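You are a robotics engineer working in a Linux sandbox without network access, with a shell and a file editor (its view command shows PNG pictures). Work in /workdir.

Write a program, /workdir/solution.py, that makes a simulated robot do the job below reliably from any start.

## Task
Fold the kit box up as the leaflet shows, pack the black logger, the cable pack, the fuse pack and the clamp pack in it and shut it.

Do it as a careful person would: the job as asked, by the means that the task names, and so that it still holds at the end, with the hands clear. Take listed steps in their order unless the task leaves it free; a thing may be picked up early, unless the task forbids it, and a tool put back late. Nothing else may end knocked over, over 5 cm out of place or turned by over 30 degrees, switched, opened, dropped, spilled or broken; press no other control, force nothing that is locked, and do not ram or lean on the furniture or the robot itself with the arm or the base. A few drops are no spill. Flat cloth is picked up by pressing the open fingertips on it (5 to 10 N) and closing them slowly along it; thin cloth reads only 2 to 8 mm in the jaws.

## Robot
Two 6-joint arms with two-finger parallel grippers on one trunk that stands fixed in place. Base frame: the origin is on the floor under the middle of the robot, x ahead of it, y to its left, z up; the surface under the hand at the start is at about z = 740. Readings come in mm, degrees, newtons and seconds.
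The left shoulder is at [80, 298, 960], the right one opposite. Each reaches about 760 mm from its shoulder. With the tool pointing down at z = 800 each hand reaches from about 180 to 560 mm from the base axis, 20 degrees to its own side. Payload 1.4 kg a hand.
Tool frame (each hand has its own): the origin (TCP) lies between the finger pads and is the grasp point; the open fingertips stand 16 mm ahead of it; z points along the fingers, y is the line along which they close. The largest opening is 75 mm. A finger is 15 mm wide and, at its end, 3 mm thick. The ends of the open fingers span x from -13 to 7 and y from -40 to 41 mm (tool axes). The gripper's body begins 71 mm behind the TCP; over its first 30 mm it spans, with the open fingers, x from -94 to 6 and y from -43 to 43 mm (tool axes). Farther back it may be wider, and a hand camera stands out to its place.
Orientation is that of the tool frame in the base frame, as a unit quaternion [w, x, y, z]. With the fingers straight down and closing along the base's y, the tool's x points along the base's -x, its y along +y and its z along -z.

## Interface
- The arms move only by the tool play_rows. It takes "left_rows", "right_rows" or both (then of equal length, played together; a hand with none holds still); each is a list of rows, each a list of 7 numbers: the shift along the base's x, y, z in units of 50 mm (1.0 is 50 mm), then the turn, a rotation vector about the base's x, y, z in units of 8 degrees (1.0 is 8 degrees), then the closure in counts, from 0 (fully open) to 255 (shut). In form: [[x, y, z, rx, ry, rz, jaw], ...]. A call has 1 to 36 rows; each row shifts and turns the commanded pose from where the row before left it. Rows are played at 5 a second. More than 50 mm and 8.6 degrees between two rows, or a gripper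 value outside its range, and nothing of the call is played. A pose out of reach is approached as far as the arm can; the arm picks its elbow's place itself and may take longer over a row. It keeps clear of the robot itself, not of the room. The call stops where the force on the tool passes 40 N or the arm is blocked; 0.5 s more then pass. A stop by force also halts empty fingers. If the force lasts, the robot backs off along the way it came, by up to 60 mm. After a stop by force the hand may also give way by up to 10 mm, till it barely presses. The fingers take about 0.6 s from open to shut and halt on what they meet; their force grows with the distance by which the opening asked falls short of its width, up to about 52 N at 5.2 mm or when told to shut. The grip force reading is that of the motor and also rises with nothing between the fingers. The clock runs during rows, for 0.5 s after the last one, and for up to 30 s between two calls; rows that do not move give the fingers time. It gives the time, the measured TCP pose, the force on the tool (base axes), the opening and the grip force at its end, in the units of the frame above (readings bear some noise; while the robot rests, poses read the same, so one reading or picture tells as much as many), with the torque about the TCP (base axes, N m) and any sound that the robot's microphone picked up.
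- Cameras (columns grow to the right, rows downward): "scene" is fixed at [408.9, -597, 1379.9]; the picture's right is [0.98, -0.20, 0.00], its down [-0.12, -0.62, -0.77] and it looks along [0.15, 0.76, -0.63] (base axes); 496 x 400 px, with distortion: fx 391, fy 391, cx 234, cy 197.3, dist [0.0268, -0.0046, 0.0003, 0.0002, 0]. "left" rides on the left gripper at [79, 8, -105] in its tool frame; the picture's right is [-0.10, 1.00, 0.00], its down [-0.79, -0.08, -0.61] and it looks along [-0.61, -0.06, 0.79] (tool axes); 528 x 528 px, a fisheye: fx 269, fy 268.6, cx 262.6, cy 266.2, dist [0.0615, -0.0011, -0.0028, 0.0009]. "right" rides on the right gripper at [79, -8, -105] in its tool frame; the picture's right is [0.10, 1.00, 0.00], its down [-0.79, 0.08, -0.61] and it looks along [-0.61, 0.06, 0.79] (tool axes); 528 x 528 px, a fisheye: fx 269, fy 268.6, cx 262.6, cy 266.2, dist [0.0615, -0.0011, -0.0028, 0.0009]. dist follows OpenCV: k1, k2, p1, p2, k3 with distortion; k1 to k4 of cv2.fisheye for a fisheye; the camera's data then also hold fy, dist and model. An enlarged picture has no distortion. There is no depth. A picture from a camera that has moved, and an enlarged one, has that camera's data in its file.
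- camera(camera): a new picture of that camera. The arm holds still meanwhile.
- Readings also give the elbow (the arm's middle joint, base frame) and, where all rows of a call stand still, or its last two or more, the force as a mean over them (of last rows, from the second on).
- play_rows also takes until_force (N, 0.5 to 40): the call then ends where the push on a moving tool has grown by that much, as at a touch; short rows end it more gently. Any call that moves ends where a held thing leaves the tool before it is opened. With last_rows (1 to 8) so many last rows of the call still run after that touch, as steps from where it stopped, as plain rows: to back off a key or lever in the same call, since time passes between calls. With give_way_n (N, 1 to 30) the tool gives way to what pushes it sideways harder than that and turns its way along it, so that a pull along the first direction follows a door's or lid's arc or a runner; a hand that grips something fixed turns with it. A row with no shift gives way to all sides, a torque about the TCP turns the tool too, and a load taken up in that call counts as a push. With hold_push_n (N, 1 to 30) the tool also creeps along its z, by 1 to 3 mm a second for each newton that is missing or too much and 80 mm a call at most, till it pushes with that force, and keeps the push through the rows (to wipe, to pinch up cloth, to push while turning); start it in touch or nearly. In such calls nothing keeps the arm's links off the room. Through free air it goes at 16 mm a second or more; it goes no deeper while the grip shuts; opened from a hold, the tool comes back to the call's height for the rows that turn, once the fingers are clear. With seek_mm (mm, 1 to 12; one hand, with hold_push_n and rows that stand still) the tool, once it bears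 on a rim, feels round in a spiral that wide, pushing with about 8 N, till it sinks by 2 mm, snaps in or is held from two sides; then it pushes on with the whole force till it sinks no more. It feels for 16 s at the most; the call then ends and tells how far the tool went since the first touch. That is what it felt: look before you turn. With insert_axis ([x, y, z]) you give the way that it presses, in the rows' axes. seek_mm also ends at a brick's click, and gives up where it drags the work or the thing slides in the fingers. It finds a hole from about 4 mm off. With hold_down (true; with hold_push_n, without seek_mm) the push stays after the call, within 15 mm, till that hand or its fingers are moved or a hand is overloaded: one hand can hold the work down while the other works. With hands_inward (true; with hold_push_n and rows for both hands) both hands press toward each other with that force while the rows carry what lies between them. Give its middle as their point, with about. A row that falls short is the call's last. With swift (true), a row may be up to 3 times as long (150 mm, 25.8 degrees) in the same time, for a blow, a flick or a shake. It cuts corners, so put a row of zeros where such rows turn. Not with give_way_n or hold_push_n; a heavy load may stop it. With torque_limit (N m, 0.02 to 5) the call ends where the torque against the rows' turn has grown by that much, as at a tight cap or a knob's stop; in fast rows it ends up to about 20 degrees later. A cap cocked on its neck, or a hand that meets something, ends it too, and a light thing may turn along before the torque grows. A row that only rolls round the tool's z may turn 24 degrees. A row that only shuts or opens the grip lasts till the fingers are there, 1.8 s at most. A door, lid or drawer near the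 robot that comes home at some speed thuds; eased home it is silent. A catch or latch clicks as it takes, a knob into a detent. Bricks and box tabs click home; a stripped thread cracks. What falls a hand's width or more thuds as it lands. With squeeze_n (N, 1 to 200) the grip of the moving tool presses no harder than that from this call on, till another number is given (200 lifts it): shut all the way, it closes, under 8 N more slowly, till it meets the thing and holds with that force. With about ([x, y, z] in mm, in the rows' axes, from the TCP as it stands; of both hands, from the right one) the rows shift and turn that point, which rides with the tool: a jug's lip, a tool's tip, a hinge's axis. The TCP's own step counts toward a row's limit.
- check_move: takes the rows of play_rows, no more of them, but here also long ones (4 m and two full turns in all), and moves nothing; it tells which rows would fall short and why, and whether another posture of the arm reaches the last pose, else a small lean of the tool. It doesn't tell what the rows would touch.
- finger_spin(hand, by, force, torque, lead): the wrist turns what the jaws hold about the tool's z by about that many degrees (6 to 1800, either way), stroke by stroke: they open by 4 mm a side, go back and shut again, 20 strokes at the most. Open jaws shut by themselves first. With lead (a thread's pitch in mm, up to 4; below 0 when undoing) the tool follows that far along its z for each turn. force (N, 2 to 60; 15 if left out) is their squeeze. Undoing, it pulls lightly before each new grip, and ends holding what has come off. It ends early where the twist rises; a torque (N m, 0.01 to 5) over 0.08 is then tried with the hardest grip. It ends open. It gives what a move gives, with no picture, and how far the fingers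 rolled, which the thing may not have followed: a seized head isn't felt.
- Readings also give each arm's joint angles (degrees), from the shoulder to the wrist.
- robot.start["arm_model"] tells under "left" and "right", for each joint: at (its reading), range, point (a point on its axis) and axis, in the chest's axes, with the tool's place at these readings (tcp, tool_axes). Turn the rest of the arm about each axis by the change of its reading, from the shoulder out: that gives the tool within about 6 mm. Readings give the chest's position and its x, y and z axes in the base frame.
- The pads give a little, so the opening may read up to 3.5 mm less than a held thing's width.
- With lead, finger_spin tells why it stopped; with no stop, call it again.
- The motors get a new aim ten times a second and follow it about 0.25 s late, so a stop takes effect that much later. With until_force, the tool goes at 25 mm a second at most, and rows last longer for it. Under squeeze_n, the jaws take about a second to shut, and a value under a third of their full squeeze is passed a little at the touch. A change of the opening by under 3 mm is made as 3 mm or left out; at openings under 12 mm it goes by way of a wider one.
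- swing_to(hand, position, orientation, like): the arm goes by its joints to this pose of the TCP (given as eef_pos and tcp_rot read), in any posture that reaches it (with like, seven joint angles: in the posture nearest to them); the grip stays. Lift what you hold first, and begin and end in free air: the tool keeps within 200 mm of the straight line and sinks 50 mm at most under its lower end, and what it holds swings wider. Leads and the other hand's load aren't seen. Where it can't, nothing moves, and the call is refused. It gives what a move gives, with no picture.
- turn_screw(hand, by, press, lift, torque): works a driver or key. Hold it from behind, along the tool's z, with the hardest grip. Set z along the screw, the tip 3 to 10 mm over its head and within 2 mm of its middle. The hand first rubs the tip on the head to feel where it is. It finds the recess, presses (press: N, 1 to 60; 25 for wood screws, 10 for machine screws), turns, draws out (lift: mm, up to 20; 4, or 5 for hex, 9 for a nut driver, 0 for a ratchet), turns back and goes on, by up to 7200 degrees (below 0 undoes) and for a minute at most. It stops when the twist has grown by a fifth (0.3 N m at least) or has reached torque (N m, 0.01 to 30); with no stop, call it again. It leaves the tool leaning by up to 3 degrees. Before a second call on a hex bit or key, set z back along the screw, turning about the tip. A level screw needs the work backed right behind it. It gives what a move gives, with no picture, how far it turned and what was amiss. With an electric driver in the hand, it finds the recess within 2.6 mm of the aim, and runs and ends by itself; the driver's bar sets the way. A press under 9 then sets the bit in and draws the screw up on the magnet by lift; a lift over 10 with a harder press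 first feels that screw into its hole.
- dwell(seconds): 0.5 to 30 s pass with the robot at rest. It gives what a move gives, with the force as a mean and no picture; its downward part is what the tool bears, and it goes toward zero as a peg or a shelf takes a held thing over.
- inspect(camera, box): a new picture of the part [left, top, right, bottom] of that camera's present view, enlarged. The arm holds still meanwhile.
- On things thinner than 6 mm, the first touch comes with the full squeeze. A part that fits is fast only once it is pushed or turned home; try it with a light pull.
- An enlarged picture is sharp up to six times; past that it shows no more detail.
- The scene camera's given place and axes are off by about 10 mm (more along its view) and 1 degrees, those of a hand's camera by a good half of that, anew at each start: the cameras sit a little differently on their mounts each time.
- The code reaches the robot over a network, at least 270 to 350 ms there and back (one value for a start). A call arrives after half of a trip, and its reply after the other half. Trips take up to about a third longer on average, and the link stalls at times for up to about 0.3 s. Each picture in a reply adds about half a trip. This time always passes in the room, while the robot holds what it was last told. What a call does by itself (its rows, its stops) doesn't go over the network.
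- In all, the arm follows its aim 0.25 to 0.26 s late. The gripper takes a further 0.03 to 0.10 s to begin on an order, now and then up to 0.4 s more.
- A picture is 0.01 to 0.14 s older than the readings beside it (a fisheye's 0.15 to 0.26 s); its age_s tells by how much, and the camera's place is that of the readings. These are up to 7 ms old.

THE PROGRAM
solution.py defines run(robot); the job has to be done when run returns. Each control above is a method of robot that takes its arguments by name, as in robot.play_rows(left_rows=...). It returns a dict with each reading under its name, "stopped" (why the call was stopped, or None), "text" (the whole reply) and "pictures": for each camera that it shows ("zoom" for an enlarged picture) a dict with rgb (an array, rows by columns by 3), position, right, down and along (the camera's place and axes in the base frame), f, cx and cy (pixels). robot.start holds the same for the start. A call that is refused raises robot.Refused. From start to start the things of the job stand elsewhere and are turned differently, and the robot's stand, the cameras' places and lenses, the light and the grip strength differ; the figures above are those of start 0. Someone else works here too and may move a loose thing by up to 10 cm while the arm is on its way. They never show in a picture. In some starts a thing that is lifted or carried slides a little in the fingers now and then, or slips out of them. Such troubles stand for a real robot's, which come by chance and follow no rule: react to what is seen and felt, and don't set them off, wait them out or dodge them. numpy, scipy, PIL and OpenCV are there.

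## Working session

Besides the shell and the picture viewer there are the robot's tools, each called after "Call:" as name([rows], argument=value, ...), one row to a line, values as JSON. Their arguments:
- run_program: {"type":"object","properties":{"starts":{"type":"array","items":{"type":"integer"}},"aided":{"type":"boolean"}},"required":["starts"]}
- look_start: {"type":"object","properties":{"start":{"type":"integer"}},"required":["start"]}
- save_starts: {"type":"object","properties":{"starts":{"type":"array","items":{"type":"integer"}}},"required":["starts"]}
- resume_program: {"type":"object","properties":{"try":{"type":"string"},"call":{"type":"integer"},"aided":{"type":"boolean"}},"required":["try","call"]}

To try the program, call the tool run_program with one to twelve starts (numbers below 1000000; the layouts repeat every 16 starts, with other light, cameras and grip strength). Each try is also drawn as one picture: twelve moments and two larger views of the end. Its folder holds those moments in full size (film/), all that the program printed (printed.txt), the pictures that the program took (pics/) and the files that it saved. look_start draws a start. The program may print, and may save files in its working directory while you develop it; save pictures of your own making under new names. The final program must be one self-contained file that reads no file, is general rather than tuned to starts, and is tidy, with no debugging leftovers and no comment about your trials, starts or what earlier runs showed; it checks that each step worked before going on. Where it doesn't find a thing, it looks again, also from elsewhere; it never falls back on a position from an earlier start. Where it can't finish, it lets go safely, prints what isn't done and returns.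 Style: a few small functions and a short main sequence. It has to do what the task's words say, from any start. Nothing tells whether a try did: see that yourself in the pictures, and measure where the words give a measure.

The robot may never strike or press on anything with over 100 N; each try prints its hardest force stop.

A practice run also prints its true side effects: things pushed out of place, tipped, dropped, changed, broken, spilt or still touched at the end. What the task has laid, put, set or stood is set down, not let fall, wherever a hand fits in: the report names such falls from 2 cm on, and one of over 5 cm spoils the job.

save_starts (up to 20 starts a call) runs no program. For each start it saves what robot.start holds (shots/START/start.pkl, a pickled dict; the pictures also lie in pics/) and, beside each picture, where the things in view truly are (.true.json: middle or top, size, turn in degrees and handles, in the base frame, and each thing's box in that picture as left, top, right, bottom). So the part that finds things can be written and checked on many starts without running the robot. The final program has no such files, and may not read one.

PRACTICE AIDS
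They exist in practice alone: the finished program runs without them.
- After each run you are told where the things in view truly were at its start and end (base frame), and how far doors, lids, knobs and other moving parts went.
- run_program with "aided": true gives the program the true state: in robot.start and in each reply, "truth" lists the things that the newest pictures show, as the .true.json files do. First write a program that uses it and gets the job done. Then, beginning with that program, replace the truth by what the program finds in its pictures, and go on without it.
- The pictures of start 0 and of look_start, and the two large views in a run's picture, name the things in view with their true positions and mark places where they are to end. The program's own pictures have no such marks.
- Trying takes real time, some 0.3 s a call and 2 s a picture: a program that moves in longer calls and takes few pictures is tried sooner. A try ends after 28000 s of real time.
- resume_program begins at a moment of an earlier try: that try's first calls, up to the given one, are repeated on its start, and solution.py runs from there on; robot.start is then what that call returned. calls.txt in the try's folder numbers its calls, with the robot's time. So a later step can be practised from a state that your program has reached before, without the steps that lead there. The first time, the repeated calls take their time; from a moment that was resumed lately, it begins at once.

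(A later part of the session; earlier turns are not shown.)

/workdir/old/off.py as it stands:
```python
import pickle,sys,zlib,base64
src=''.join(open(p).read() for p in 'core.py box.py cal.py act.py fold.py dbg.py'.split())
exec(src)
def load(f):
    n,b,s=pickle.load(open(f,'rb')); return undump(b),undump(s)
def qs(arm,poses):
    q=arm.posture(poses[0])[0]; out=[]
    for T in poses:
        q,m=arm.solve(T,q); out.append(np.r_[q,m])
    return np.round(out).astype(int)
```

```bash
cd /workdir && cat main.py dbg.py mk.py off.py bench.py; ls
```

```text
# ---------------------------------------------------------------- the job

LID_RANGES = {"back": (0, 60), "lid": (0, 70), "flap": (0, 92)}


def attempts(count, what):
    """Count the tries at a step, and give up the job after the last."""
    yield from range(count)
    raise Trouble(what)


def work_place(box, table, inset):
    """Where both arms can work on the blank, with its middle at least `inset` from the table's edge."""
    return on_table(max(385, table.edge + inset), np.clip(box.pose[1, 3], 75, 165))


def slide_blank(body, box, table, goal):
    """Bring the blank to a place unless it lies near it."""
    for count in attempts(10, "the blank could not be moved"):
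        miss = gap(box.pose, goal)
        if np.linalg.norm(miss[:2]) < 14 and abs(miss[5]) < 5:
            return
        if count == 0:
            clear_way(body, box, table, goal)
        with recovering(body):
            drag(body, box, goal)
            park(body, "right")
        look(body, box)


def fold_side(body, box, table, s):
    side, bends = ("side", s), 0
    for _ in attempts(12, "a side would not stand up"):
        if box.angles[side] > 87 - 4 * bends:
            return
        slide_blank(body, box, table, work_place(box, table, 122))
        with recovering(body):
            if box.angles[side] > 33:
                overbend_side(body, box, s, 152 + 3 * bends)
                bends += 1
            elif box.angles[side] > 14:
                lever_side(body, box, s)
            elif box.angles["front ear", s] > 12:
                twist_side(body, box, s)
            else:
                lift_ear(body, box, s)
        look(body, box, {side: (0, 95)})


def lay_out(body, box, table):
    goal = work_place(box, table, 122)
    clear_way(body, box, table, goal)
    look(body, box)
    slide_blank(body, box, table, goal)


def fold_sides(body, box, table):
    for s in (NEAR, FAR):
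        fold_side(body, box, table, s)


def fold_ears(body, box, table):
    for name in ("back ear", "front ear"):
        for _ in attempts(5, "an ear would not turn in"):
            ears = [(name, s) for s in (FAR, NEAR) if box.angles[name, s] < 60]
            if not ears:
                break
            slide_blank(body, box, table, work_place(box, table, 95))
            hand, other = sorted(HANDS, key=lambda h: ear_grip(body, box, h, ears[0])[0])
            park(body, hand)
            with recovering(body):
                press_down(body, box, other)
                for ear in ears:
                    turn_ear(body, box, hand, ear)
                park(body, hand)
                lift_off(body, other)
                park(body, other)
            look(body, box)


def fold_front(body, box, table):
    slide_blank(body, box, table, work_place(box, table, 95))
    for _ in attempts(6, "the front wall would not lock"):
        body.clicks = 0
        with recovering(body):
            park(body, "left")
            held = hold_side(body, box)
            look(body, box, y=100)
            if box.angles["front"] < 22:
                raise_front(body, box, held)
                look(body, box, {"front": (0, 70)}, y=100)
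            if box.angles["front"] < 22:
                raise Trouble("the front wall did not come up")
            if box.angles["top"] < 50:
                body.move({"right": [Stop(held, push=-Z * 18)]})
                roll_front(body, box)
            else:
                go(body, "left", holding(box).pose, 50)
            squeeze_front(body, box)
            park(body, "left")
            let_go(body, "right")
            park(body, "right")
            look(body, box)
            press_front(body, box)
        if body.clicks:
            box.angles.update(dict.fromkeys(("front", "top", "inner", ("side", NEAR), ("side", FAR)), 90))
            return look(body, box)
        look(body, box, {"front": (0, 92), "top": (0, 92), "inner": (0, 110)})


def crease_lid(body, box, table):
    """Work through the lid's creases, each time on the first that is not yet bent enough."""
    for _ in attempts(12, "the lid would not fold"):
        angles, ranges = box.angles, dict(LID_RANGES)
        wings = [s for s in (FAR, NEAR) if angles["wing", s] < 65]
        if angles["back"] > 29 and not wings and angles["flap"] > 68:
            return
        with recovering(body):
            take_hold(body, box)
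            if angles["lid"] < 18 and angles["back"] < 10:
                raise_lid(body, box)
            elif angles["back"] < 29:
                raise_back(body, box, 85 if angles["flap"] > 50 else 100)
            elif wings:
                ranges.update({("wing", s): (0, 92) for s in wings})
                carry(body, box, on_table(385, 70, -20))
                for s in wings:
                    turn_wing(body, box, s)
            else:
                carry(body, box, on_table(400, 90))
                turn_flap(body, box)
            release(body, box)
            park(body, "right", height=250)
        look(body, box, ranges, y=30)


def settle_box(body, box, table):
    """Bring the open box to where both hands can fill and shut it."""
    goal = on_table(380, 30, 10)
    for _ in attempts(5, "the box could not be moved"):
        miss = gap(box.pose, goal)
        if np.linalg.norm(miss[:2]) < 18 and abs(miss[5]) < 7:
            return park(body, "left")
        with recovering(body):
            take_hold(body, box)
            carry(body, box, goal)
            release(body, box)
        look(body, box, y=30)


def fill_box(body, box, table):
    for name in SLOTS:
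        settle_box(body, box, table)
        stow(body, box, table, name)
        look(body, box, y=30)


def shut_box(body, box, table):
    for _ in attempts(5, "the lid would not stay shut"):
        crease_lid(body, box, table)
        settle_box(body, box, table)
        with recovering(body):
            lower_lid(body, box)
            tuck_flap(body, box)
            roll_lid_home(body, box)
        look(body, box, {"back": (0, 92), "lid": (0, 96), "flap": (60, 92)}, y=30)
        if box.angles["back"] + box.angles["lid"] > 173:
            return park(body, "left")


STAGES = {"laying the blank ready": lay_out, "folding the sides": fold_sides, "turning the ears in": fold_ears,
          "locking the front wall": fold_front, "folding the lid": crease_lid, "packing": fill_box,
          "shutting the box": shut_box}


def run(robot):
    body, to_do = Body(robot), list(STAGES)
    try:
        box, table = survey(body)
        for name, stage in STAGES.items():
            stage(body, box, table)
            to_do.remove(name)
    except (Trouble, robot.Refused) as why:
        withdraw(body)
        print(f"Stopped: {why}. Not done: {', '.join(to_do)}.")


import pickle, base64, zlib, traceback, functools, time
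np.set_printoptions(precision=1, suppress=True, linewidth=220)
class G: stage=''; depth=0; body=None; box=None; table=None; log=None; fits=[]; stop=None
def log(*a):
    if G.log is None: G.log=open('log.txt','a',buffering=1)
    print(*a,file=G.log)
class Spy:
    def __init__(s, robot, n=0):
        s.told=set(); s.robot=robot; s.start=robot.start; s.Refused=robot.Refused; s.n=n; s.truth={}; s.note(robot.start); s.aided='truth' in robot.start
    def note(s,r):
        for t in r.get('truth',[]) or []: s.truth[t['name'].replace('kit box ','')]=dict(t,n=s.n)
    def __getattr__(s,k):
        f=getattr(s.robot,k)
        def g(**kw):
            s.n+=1; r=f(**kw); s.note(r)
            odd=[l[:150] for l in r['text'].split('\n') if l.strip() and not l.startswith(('left_','right_','clock','chest','taken','stops so far','left joints allow','right joints allow')) and l[:22] not in s.told and 'times; it has' not in l]
            s.told|={l[:22] for l in odd if not any(w in l for w in ('short','click','sound','stop','hear','lean','reach'))}
            if odd: log('   TEXT',s.n,odd)
            return r
        return g
def dump(o):
    if isinstance(o,dict): return {k:dump(v) for k,v in o.items() if k not in ('robot','reply')}
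    if type(o).__name__ in ('Body','Arm','Box','Table'): return ('OBJ',type(o).__name__,dump(o.__dict__))
    return o
def undump(o):
    if isinstance(o,dict): return {k:undump(v) for k,v in o.items()}
    if isinstance(o,tuple) and len(o)==3 and isinstance(o[0],str) and o[0]=='OBJ':
        c=globals()[o[1]]; x=c.__new__(c); x.__dict__.update(undump(o[2])); return x
    return o
def checkpoint():
    b=G.body
    open('ck_%04d.pkz'%b.robot.n,'wb').write(zlib.compress(pickle.dumps((b.robot.n,b.reply['clock'],G.stage,dump(b),dump(G.box),dump(G.table)))))
TRUE={'front':'front wall','top':'wall top','inner':'inner wall','back':'back wall','lid':'lid','flap':'lid flap'}
for _s,_n in ((-1,'right'),(1,'left')):
    for _a,_b in (('side','side'),('front ear','front ear'),('back ear','back ear'),('wing','lid wing')): TRUE[_a,_s]=_n+' '+_b
def short(c): return c if isinstance(c,str) else ''.join(w[0] for w in c[0].split())+'-+'[c[1]>0]
SHOWN={'lay':[],'sides':['side','front ear'],'ears':['side','front ear','back ear'],'front':['front','top','inner','side','front ear'],'lid':['back','lid','flap','wing','back ear','top'],'pack':['back','lid'],'shut':['back','lid','flap','wing']}
def state(model=True):
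    box=G.box; T=G.body.robot.truth; k=T.get('kit box'); n=G.body.robot.n
    t=lambda c:(lambda e:'?' if e is None else '%.0f%s'%(e['now'],'' if e['n']>=n-1 else '~'))(T.get(TRUE[c]))
    s='(%.0f %.0f %.0f)'%(*box.pose[:2,3],yaw_of(box.pose)) if model else ''
    if k: s+='/(%.0f %.0f %.0f%s)'%(*k['centre'][:2],(k['yaw']+360)%360-180,' t%d'%k['tilt'] if k['tilt'] else '')
    cs=[c for c in TRUE if (c if isinstance(c,str) else c[0]) in SHOWN.get(G.stage,[]) and (abs(box.angles[c])>2 or abs(T.get(TRUE[c],{'now':0})['now'])>2)]
    return s+' '+' '.join('%s=%s%s'%(short(c),'%.0f'%box.angles[c] if model else '','/'+t(c) if k else '') for c in cs)
def packs_true(name):
    t=G.body.robot.truth.get(name)
    return t and '/(%.0f %.0f %.0f y%.0f t%.0f)%s'%(*t['centre'],t['yaw'],t['tilt'],'' if t['n']>=G.body.robot.n-1 else '~')
def wrap(name,after=None):
    f=globals()[name]
    @functools.wraps(f)
    def g(*a,**k):
        if G.body is None: return f(*a,**k)
        n=G.body.robot.n; args=' '.join(short(x) if isinstance(x,tuple) and isinstance(x[0],str) else str(x) for x in a if isinstance(x,(str,int,tuple)))
        try: r=f(*a,**k)
        except Trouble as e:
            log(n,name,args,'TROUBLE',e,'w%.0f/%.0f'%tuple(G.body.arms[h].width for h in HANDS)); raise
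        log(n,name,args,after(r,*a,**k) if after else '')
        return r
    globals()[name]=g
def peek(*a,**k):
    if not G.body.robot.aided: return ''
    G.body.robot.camera(camera='scene'); return state(False)
def after_look(r,*a,**k):
    s=state()+' fit '+' '.join('%d/%d'%f for f in G.fits); G.fits=[]; checkpoint(); return s
_fit=fit_edges
def fit_edges(views,box,creases,*a):
    r=_fit(views,box,creases,*a)
    if G.box is not None: G.fits.append(r[1:3])
    return r
_track=track
def small(shot): return {**{k:v for k,v in shot.items() if k not in ('rgb','votes','seen','spread')},'png':cv2.imencode('.png',shot['rgb'])[1]}
def track(body,box,shots,ranges=None,*a):
    if G.body is not None: pickle.dump(([(small(s),body.eye(s)) for s in shots],dump(box),ranges,dict(body.robot.truth),body.robot.n),open('tr_%04d.pkl'%body.robot.n,'wb'))
    return _track(body,box,shots,ranges,*a)
_fitp=fit_pack
def fit_pack(body,name,shot,near,*a):
    p,q=_fitp(body,name,shot,near,*a)
    if G.body is not None:
        pickle.dump((small(shot),name,near,dump(body),body.robot.truth.get(name)),open('fp_%04d.pkl'%body.robot.n,'wb'))
        log(body.robot.n,'  see',name[:5],shot['hand'][0],'(%.0f %.0f y%.0f) q%.2f'%(*p[:2,3],yaw_of(p),q),packs_true(name) or '')
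    return p,q
_grip=check_grip
def check_grip(body,hand,least,what):
    if G.body is not None: G.log.write('w%.1f '%body.arms[hand].width)
    _grip(body,hand,least,what)
for _n in 'drag lift_ear twist_side lever_side overbend_side turn_ear hold_side raise_front press_front take_hold carry release raise_lid raise_back turn_wing turn_flap roll_lid_home withdraw press_down carry_pack set_down set_aside'.split():
    if _n in globals(): wrap(_n)
for _n in 'roll_front squeeze_front lower_lid tuck_flap'.split():
    if _n in globals(): wrap(_n,peek)
wrap('look',after_look)
wrap('pick_up',lambda r,body,box,hand,g,pose:'%s w%.1f jaw%d tilt%.0f'%(g.name[:5],body.arms[hand].width,g.jaw,np.degrees(np.arccos(-g.grip[2,2]))))
NAMES=dict(zip(('lay','sides','ears','front','lid','pack','shut'),STAGES.values()))
def restore(robot):
    n,_,G.stage,b,x,t=min((pickle.loads(zlib.decompress(base64.b64decode(s))) for s in STATES),key=lambda s:abs(s[1]-robot.start['clock'])+abs(undump(s[3]).arms['left'].q-np.array(robot.start['left_joint angles'])[[0,1,3,4,5,6]]).sum())
    G.body,G.box,G.table=undump(b),undump(x),undump(t); G.body.robot=Spy(robot,n); G.body.reply=robot.start
    log('resumed',n,G.stage); return G.body,G.box,G.table
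def stages(first,last='shut'):
    names=list(NAMES)
    for G.stage in names[names.index(first):names.index(last)+1]:
        log('==',G.stage,'call',G.body.robot.n,'t%.0f'%G.body.reply['clock']); checkpoint()
        NAMES[G.stage](G.body,G.box,G.table)
def run(robot):
    try:
        if STATES: restore(robot)
        else:
            body=Body(Spy(robot)); G.box,G.table=survey(body); G.body=body; G.stage='lay'
            log('edge',G.table.edge,state(),'off',*[a.offsets for a in body.arms.values()],*['%s(%.0f %.0f)'%(n[:3],*p[:2,3]) for n,p in G.table.packs.items()])
        if 'experiment' in globals(): experiment(G.body,G.box,G.table)
        else: stages(G.stage,LAST)
        print('DONE',G.stage,G.body.robot.n)
    except (Trouble,robot.Refused) as why:
        log('STOPPED',why); print('STOPPED',G.stage,why)
        if G.body: withdraw(G.body)
    except Exception:
        log(traceback.format_exc()); print('CRASH',traceback.format_exc()[-400:])
def tell(h,tag=''):
    b=G.body; a=b.arms[h]; T=inverse(G.box.pose)@a.pose()
    return '%s %s(%.0f %.0f %.0f) w%.1f F(%.0f %.0f %.0f)'%(tag,h[0],*T[:3,3],a.width,*(vec(*b.reply[h+'_contact_force'])@G.box.pose[:3,:3]))
def both(cam='right'):
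    G.body.robot.camera(camera=cam); return peek()
"""mk.py final | mk.py LAST [exp.py] [ck files...]"""
import sys,base64,zlib,pickle,os
s=''.join(open(p).read() for p in 'core.py box.py cal.py table.py act.py fold.py pack.py main.py'.split())
if sys.argv[1]!='final':
    s+=open('dbg.py').read()+'LAST=%r\n'%sys.argv[1]
    for a in sys.argv[2:]:
        if a.endswith('.py'): s+=open(a).read()
    s+='\nSTATES=%r\n'%[base64.b64encode(open(a,'rb').read()).decode() for a in sys.argv[2:] if a.endswith('.pkz')]
open('solution.py','w').write(s); compile(s,'s','exec')
import pickle,sys,zlib,base64,os
src=''.join(open(p).read() for p in 'core.py box.py cal.py table.py act.py fold.py pack.py main.py dbg.py'.split() if os.path.exists(p))
exec(src)
def load0(f):
    n,b,s=pickle.load(open(f,'rb')); return undump(b),undump(s)
def load(f):
    return [undump(x) for x in pickle.loads(zlib.decompress(open(f,'rb').read()))[3:]]
def big(s): return dict(s,rgb=cv2.imdecode(s['png'],1))
def qs(arm,poses):
    q=arm.posture(poses[0])[0]; out=[]
    for T in poses:
        q,m=arm.solve(T,q); out.append(np.r_[q,m])
    return np.round(out).astype(int)
def truth0(st):
    import json,glob
    tr={}
    for f in glob.glob(f'shots/{st}/**/*.true.json',recursive=True):
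        d=json.load(open(f)); d=d if isinstance(d,list) else d.get('things',d)
        for t in d: tr[t['name']]=t
    return tr
from tv import *
import glob,time
def agreement(views,box):
    hit=tot=0
    for shot,eye in views:
        overlap(shot,eye,box)
        m=silhouette(project(shot, apply(inverse(eye), box.rims())) - 0.5, shot["votes"].shape, 0.5)
        v=shot['votes']; hit+=(m*v).sum(); tot+=(v.clip(0)*cv2.dilate(m,np.ones((41,41),'u1'))).sum()
    return hit/tot
def one(views,box,ranges,shift):
    creases = [c for c in PANELS if c in ranges or abs(box.angles[c]) > 2]
    doubt = [50, 50, 0.3, 0.1, 0.1, 20] + [10 if c in ranges else 3 for c in creases]
    s=search(views, box, ranges, shift)
    f,g,n,_=_fit(views,s,creases,doubt,(10,6,4))
    return '%.2f a%.3f/%.3f (%.0f %.0f %.0f)'%(g/n,agreement(views,s),agreement(views,f),*f.pose[:2,3],yaw_of(f.pose))
if __name__=='__main__':
  for f in sys.argv[1:]:
    views,box,ranges,T,n=pickle.load(open(f,'rb')); box=undump(box); views=[(big(s),e) for s,e in views]; ranges=ranges or {}
    k=T['kit box']; t=time.time()
    off=Box(box.pose@nudge([50,-50,0,0,0,12]),box.angles)
    print(f[9:-4],len(views),k['centre'][:2],k['yaw']%360-180,'|',one(views,box,ranges,16),'|',one(views,off,ranges,16),'|',one(views,off,ranges,120),'%.1fs'%(time.time()-t))
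a1.py
a10.py
a11.py
a12.py
a13.py
a14.py
a15.py
a16.py
a17.py
a18.py
a19.py
a2.py
a20.py
a21.py
a22.py
a3.py
a30.py
a31.py
a32.py
a33.py
a34.py
a35.py
a4.py
a5.py
a6.py
a7.py
a8.py
a9.py
act.py
act_v1.py
bench.py
box.py
cal.pkl
cal.py
core.py
core_old.py
dbg.py
dry.py
e1.py
e10.py
e11.py
e12.py
e13.py
e14.py
e15.py
e16.py
e17.py
e18.py
e19.py
e2.py
e20.py
e21.py
e22.py
e23.py
e24.py
e25.py
e26.py
e27.py
e28.py
e29.py
e3.py
e30.py
e31.py
e32.py
e33.py
e34.py
e35.py
e36.py
e37.py
e38.py
e39.py
e4.py
e40.py
e41.py
e42.py
e43.py
e44.py
e45.py
e46.py
e47.py
e48.py
e49.py
e5.py
e50.py
e51.py
e6.py
e7.py
e8.py
e9.py
fold.py
fold_v1.py
fold_v2.py
kin.py
lay.py
lib0.py
main.py
mk.py
mont.py
off.py
old
pack.py
pics
pinch_old.py
runs
shots
solution.py
start0
table.py
tv.py
v
vis0.py
x1.py
```

View /workdir/start0/pics/000_scene.png

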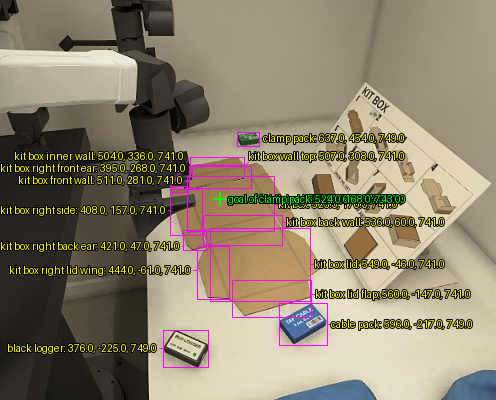

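```bash
cd /workdir; echo; cat tv.py; cat dry.py; nproc; sed -i 's/_fit(views,s/fit_edges(views,s/' bench.py; python3 bench.py runs/087_start13/tr_0{069,077,105,138,173,192,196}.pkl runs/087_start3/tr_0{075,162}.pkl runs/087_start0/tr_0{116,317,336,357,369}.pkl
```

```text
"""tv.py files...: tracker pictures with truth-angle model overlay"""
from off import *
def true_angles(box,T,n):
    return {c:T[TRUE[c]]['now'] for c in TRUE if TRUE[c] in T and T[TRUE[c]]['n']>=n-12}
if __name__=='__main__':
    ims=[]
    for f in sys.argv[1:]:
        if 'fp_' in f:
            s=pickle.load(open(f,'rb')); ims.append(big(s[0])['rgb'][:400]); continue
        views,box,ranges,T,n=pickle.load(open(f,'rb'))
        for s,eye in views[:2]: ims.append(big(s)['rgb'][:400])
    while len(ims)%3: ims.append(ims[0]*0)
    cv2.imwrite('v/a.png',np.vstack([np.hstack(ims[i:i+3]) for i in range(0,len(ims),3)])[...,::-1])
"""kinematic dry run: worst IK miss / J3 range per step"""
from off import *
import inspect
rec={}
def play(self,aims,**o):
    name=[f.function for f in inspect.stack()[2:8] if f.function not in ('go','g','let_go','park','lift_off')][0]
    for h,a in aims.items():
        arm=self.arms[h]; arm.q=arm.aim=arm.plan; arm.jaw=a[-1][1]; arm.width=50
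        r=rec.setdefault((name,h[0]),[0,200,0]); q3=[q[2] for q,_ in a]
        r[:]=max(r[0],MISS.pop(h,0)),min(r[1],*q3),max(r[2],*q3)
MISS={}
_path=Arm.path
def path(self,stops,step,turn):
    rows=_path(self,stops,step,turn)
    m=0
    for s in stops:
        m=max(m,min(np.linalg.norm(gap(self.forward(q+self.offsets),s.pose)*[1,1,1,2,2,2]) for q,_,_ in rows))
    MISS[self.name]=m
    return rows
Arm.path=path; Body.play=play
def report(tag):
    print(tag,*['%s.%s m%.0f J3 %.0f-%.0f |'%(*k,*v) for k,v in rec.items() if v[0]>4 or v[1]<42 or v[2]>157]); rec.clear()
def fresh(st=0):
    body,_=load0(f'runs/022_start{st}/ck_cal.pkl')
    for a in body.arms.values(): a.push=np.zeros(3); a.plan=a.q; a.way=np.zeros(6)
    return body
if __name__=='__main__':
  body=fresh()
  for x,y in ((385,75),(385,165),(420,75),(435,165)):
    box=Box(on_table(x,y))
    for s in (NEAR,FAR):
        lift_ear(body,box,s); twist_side(body,box,s); lever_side(body,box,s); overbend_side(body,box,s,152)
    report(('sides',x,y))
  for x,y in ((385,75),(385,120),(385,165),(405,75),(408,165)):
    box=Box(on_table(x,y)); box.angles.update({('side',s):86 for s in (1,-1)})
    for n in ('back ear','front ear'):
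        hand,other=sorted(HANDS,key=lambda h:ear_grip(body,box,h,(n,FAR))[0]); press_down(body,box,other)
        for s in (FAR,NEAR): turn_ear(body,box,hand,(n,s))
        park(body,hand); lift_off(body,other); park(body,other)
    held=hold_side(body,box); raise_front(body,box,held); roll_front(body,box); squeeze_front(body,box); let_go(body,'right'); park(body,*HANDS); press_front(body,box)
    take_hold(body,box); raise_lid(body,box); raise_back(body,box,100)
    report(('front',x,y))
  carry(body,box,on_table(385,70,-20))
  for s in (FAR,NEAR): turn_wing(body,box,s)
  carry(body,box,on_table(400,90)); turn_flap(body,box); raise_back(body,box,85); report('lid')
  for p in ((385,0,10),(380,15,10),(380,40,10),(370,40,10),(395,30,3),(365,0,17)):
    box.pose=on_table(*p); box.angles.update(back=39); park(body,*HANDS); rec.clear(); lower_lid(body,box); tuck_flap(body,box); roll_lid_home(body,box); report(p)
2
start13/tr_0069 2 [398.0, 123.0] 2.0 | 0.74 a0.985/0.982 (394 125 3) | 0.74 a0.985/0.982 (394 125 3) | 0.74 a0.985/0.982 (394 125 3) 1.6s
start13/tr_0077 2 [397.0, 123.0] 1.0 | 0.65 a0.987/0.983 (394 126 2) | 0.65 a0.981/0.983 (394 126 2) | 0.65 a0.987/0.983 (394 126 2) 2.1sTraceback (most recent call last):
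  File "/workdir/bench.py", line 18, in <module>
    views,box,ranges,T,n=pickle.load(open(f,'rb')); box=undump(box); views=[(big(s),e) for s,e in views]; ranges=ranges or {}
                                     ~~~~^^^^^^^^
FileNotFoundError: [Errno 2] No such file or directory: 'runs/087_start13/tr_0105.pkl'
```

```bash
cd /workdir && ls runs/087_start13/tr_* runs/087_start3/tr_* runs/087_start0/tr_* | xargs -n1 basename | tr '\n' ' '; python3 bench.py $(ls runs/087_start13/tr_* | awk 'NR%3==0') $(ls runs/087_start0/tr_* | awk 'NR%3==1')  runs/087_start13/tr_0192.pkl
```

```text
tr_0058.pkl tr_0077.pkl tr_0086.pkl tr_0094.pkl tr_0103.pkl tr_0116.pkl tr_0118.pkl tr_0120.pkl tr_0146.pkl tr_0155.pkl tr_0163.pkl tr_0172.pkl tr_0181.pkl tr_0189.pkl tr_0199.pkl tr_0201.pkl tr_0208.pkl tr_0216.pkl tr_0224.pkl tr_0250.pkl tr_0268.pkl tr_0270.pkl tr_0287.pkl tr_0301.pkl tr_0317.pkl tr_0325.pkl tr_0336.pkl tr_0338.pkl tr_0340.pkl tr_0357.pkl tr_0359.pkl tr_0361.pkl tr_0369.pkl tr_0377.pkl tr_0379.pkl tr_0381.pkl tr_0397.pkl tr_0399.pkl tr_0407.pkl tr_0409.pkl tr_0411.pkl tr_0427.pkl tr_0429.pkl tr_0437.pkl tr_0439.pkl tr_0441.pkl tr_0457.pkl tr_0459.pkl tr_0461.pkl tr_0469.pkl tr_0471.pkl tr_0473.pkl tr_0481.pkl tr_0489.pkl tr_0491.pkl tr_0493.pkl tr_0509.pkl tr_0045.pkl tr_0060.pkl tr_0069.pkl tr_0077.pkl tr_0086.pkl tr_0093.pkl tr_0101.pkl tr_0109.pkl tr_0111.pkl tr_0113.pkl tr_0122.pkl tr_0130.pkl tr_0138.pkl tr_0140.pkl tr_0142.pkl tr_0151.pkl tr_0153.pkl tr_0155.pkl tr_0173.pkl tr_0175.pkl tr_0177.pkl tr_0192.pkl tr_0194.pkl tr_0196.pkl tr_0056.pkl tr_0075.pkl tr_0077.pkl tr_0088.pkl tr_0090.pkl tr_0101.pkl tr_0103.pkl tr_0114.pkl tr_0116.pkl tr_0127.pkl tr_0129.pkl tr_0140.pkl tr_0151.pkl tr_0162.pkl tr_0164.pkl tr_0166.pkl tr_0177.pkl tr_0179.pkl tr_0190.pkl tr_0192.pkl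 start13/tr_0069 2 [398.0, 123.0] 2.0 | 0.74 a0.985/0.982 (394 125 3) | 0.74 a0.985/0.982 (394 125 3) | 0.74 a0.985/0.982 (394 125 3) 1.7s
start13/tr_0093 2 [391.0, 119.0] 2.0 | 0.75 a0.989/0.986 (388 122 2) | 0.75 a0.989/0.986 (388 122 2) | 0.75 a0.987/0.986 (388 122 2) 2.2s
start13/tr_0111 3 [386.0, 128.0] -1.0 | 0.53 a0.985/0.978 (383 131 -0) | 0.53 a0.964/0.978 (383 131 -0) | 0.53 a0.985/0.978 (383 131 -0) 3.3s
start13/tr_0130 2 [395.0, 121.0] -2.0 | 0.67 a0.987/0.982 (391 125 -1) | 0.67 a0.984/0.982 (391 125 -1) | 0.67 a0.987/0.982 (391 125 -1) 2.2s
start13/tr_0142 4 [396.0, 121.0] -2.0 | 0.50 a0.978/0.968 (393 126 -1) | 0.49 a0.955/0.967 (393 126 -1) | 0.50 a0.977/0.976 (393 126 -1) 4.4s
start13/tr_0155 4 [399.0, 117.0] -2.0 | 0.54 a0.973/0.969 (396 122 -1) | 0.52 a0.938/0.977 (396 122 -1) | 0.53 a0.972/0.979 (396 122 -1) 4.3s
start13/tr_0177 4 [424.0, 138.0] -19.0 | 0.47 a0.921/0.981 (420 141 -18) | 0.04 a0.776/0.814 (407 136 -4) | 0.48 a0.968/0.962 (420 141 -18) 3.5s
start13/tr_0196 4 [409.0, 137.0] -8.0 | 0.44 a0.983/0.969 (405 141 -8) | 0.44 a0.885/0.978 (405 140 -8) | 0.44 a0.984/0.978 (405 140 -8) 3.7s
start0/tr_0058 2 [523.0, 170.0] 7.0 | 0.82 a0.979/0.977 (514 173 7) | 0.82 a0.977/0.977 (514 173 7) | 0.82 a0.979/0.977 (514 173 7) 1.7s
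start0/tr_0094 2 [434.0, 168.0] 2.0 | 0.86 a0.987/0.984 (424 171 2) | 0.86 a0.985/0.984 (424 171 2) | 0.86 a0.987/0.984 (424 171 2) 2.3s
start0/tr_0118 3 [472.0, 209.0] 6.0 | 0.49 a0.951/0.968 (464 213 6) | 0.48 a0.887/0.968 (464 213 6) | 0.49 a0.970/0.968 (464 213 6) 3.5s
start0/tr_0155 2 [428.0, 165.0] 0.0 | 0.80 a0.990/0.988 (418 169 1) | 0.80 a0.990/0.988 (418 169 1) | 0.80 a0.990/0.988 (418 169 1) 1.9s
start0/tr_0181 2 [435.0, 169.0] 0.0 | 0.72 a0.987/0.984 (424 173 0) | 0.72 a0.987/0.984 (424 173 0) | 0.72 a0.987/0.984 (424 173 0) 2.4s
start0/tr_0201 3 [426.0, 165.0] 1.0 | 0.62 a0.979/0.977 (417 169 1) | 0.62 a0.890/0.977 (417 169 1) | 0.62 a0.979/0.977 (417 169 1) 3.6s
start0/tr_0224 2 [429.0, 163.0] 1.0 | 0.76 a0.987/0.983 (419 166 1) | 0.76 a0.986/0.983 (419 166 1) | 0.76 a0.986/0.983 (419 166 1) 2.4s
start0/tr_0270 3 [425.0, 184.0] -14.0 | 0.59 a0.946/0.984 (414 186 -14) | 0.07 a0.795/0.849 (401 182 -4) | 0.59 a0.986/0.984 (414 186 -14) 2.8s
start0/tr_0317 2 [404.0, 168.0] -4.0 | 0.77 a0.985/0.986 (394 171 -4) | 0.77 a0.982/0.986 (394 171 -4) | 0.77 a0.984/0.986 (394 171 -4) 1.9s
start0/tr_0338 3 [405.0, 167.0] -4.0 | 0.56 a0.989/0.988 (394 170 -4) | 0.56 a0.848/0.988 (394 170 -4) | 0.56 a0.983/0.988 (394 170 -4) 3.5s
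start0/tr_0359 3 [405.0, 168.0] -4.0 | 0.37 a0.937/0.937 (396 199 -4) | 0.46 a0.916/0.914 (394 169 -4) | 0.34 a0.937/0.944 (393 195 -3) 3.0s
start0/tr_0377 2 [409.0, 169.0] -4.0 | 0.49 a0.980/0.976 (399 170 -4) | 0.49 a0.979/0.976 (399 170 -4) | 0.49 a0.980/0.976 (399 170 -4) 2.0s
start0/tr_0397 2 [408.0, 169.0] -4.0 | 0.45 a0.953/0.934 (397 171 -3) | 0.65 a0.953/0.988 (397 171 -3) | 0.49 a0.949/0.936 (396 171 -3) 4.6s
start0/tr_0409 3 [411.0, 170.0] -4.0 | 0.51 a0.982/0.981 (399 173 -3) | 0.51 a0.980/0.981 (399 173 -3) | 0.51 a0.982/0.981 (399 173 -3) 2.9s
start0/tr_0429 3 [410.0, 170.0] -4.0 | 0.62 a0.964/0.981 (400 171 -3) | 0.62 a0.956/0.981 (400 171 -3) | 0.63 a0.919/0.981 (399 171 -3) 6.6s
start0/tr_0441 4 [414.0, 173.0] -4.0 | 0.46 a0.986/0.981 (403 175 -3) | 0.46 a0.981/0.981 (403 175 -3) | 0.46 a0.986/0.981 (403 175 -3) 3.7s
start0/tr_0461 4 [417.0, 173.0] -3.0 | 0.54 a0.931/0.971 (406 175 -2) | 0.58 a0.943/0.986 (406 175 -3) | 0.58 a0.923/0.985 (406 176 -3) 8.9s
start0/tr_0473 4 [421.0, 175.0] -3.0 | 0.44 a0.984/0.979 (410 178 -2) | 0.44 a0.981/0.979 (410 178 -2) | 0.44 a0.985/0.979 (410 178 -2) 3.8s
start0/tr_0491 3 [425.0, 176.0] -3.0 | 0.45 a0.986/0.979 (414 179 -2) | 0.45 a0.982/0.979 (414 179 -2) | 0.45 a0.985/0.979 (414 179 -2) 2.9s
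start13/tr_0192 2 [409.0, 137.0] -8.0 | 0.51 a0.988/0.982 (405 140 -8) | 0.52 a0.907/0.983 (405 140 -8) | 0.51 a0.988/0.982 (405 140 -8) 1.8s
```

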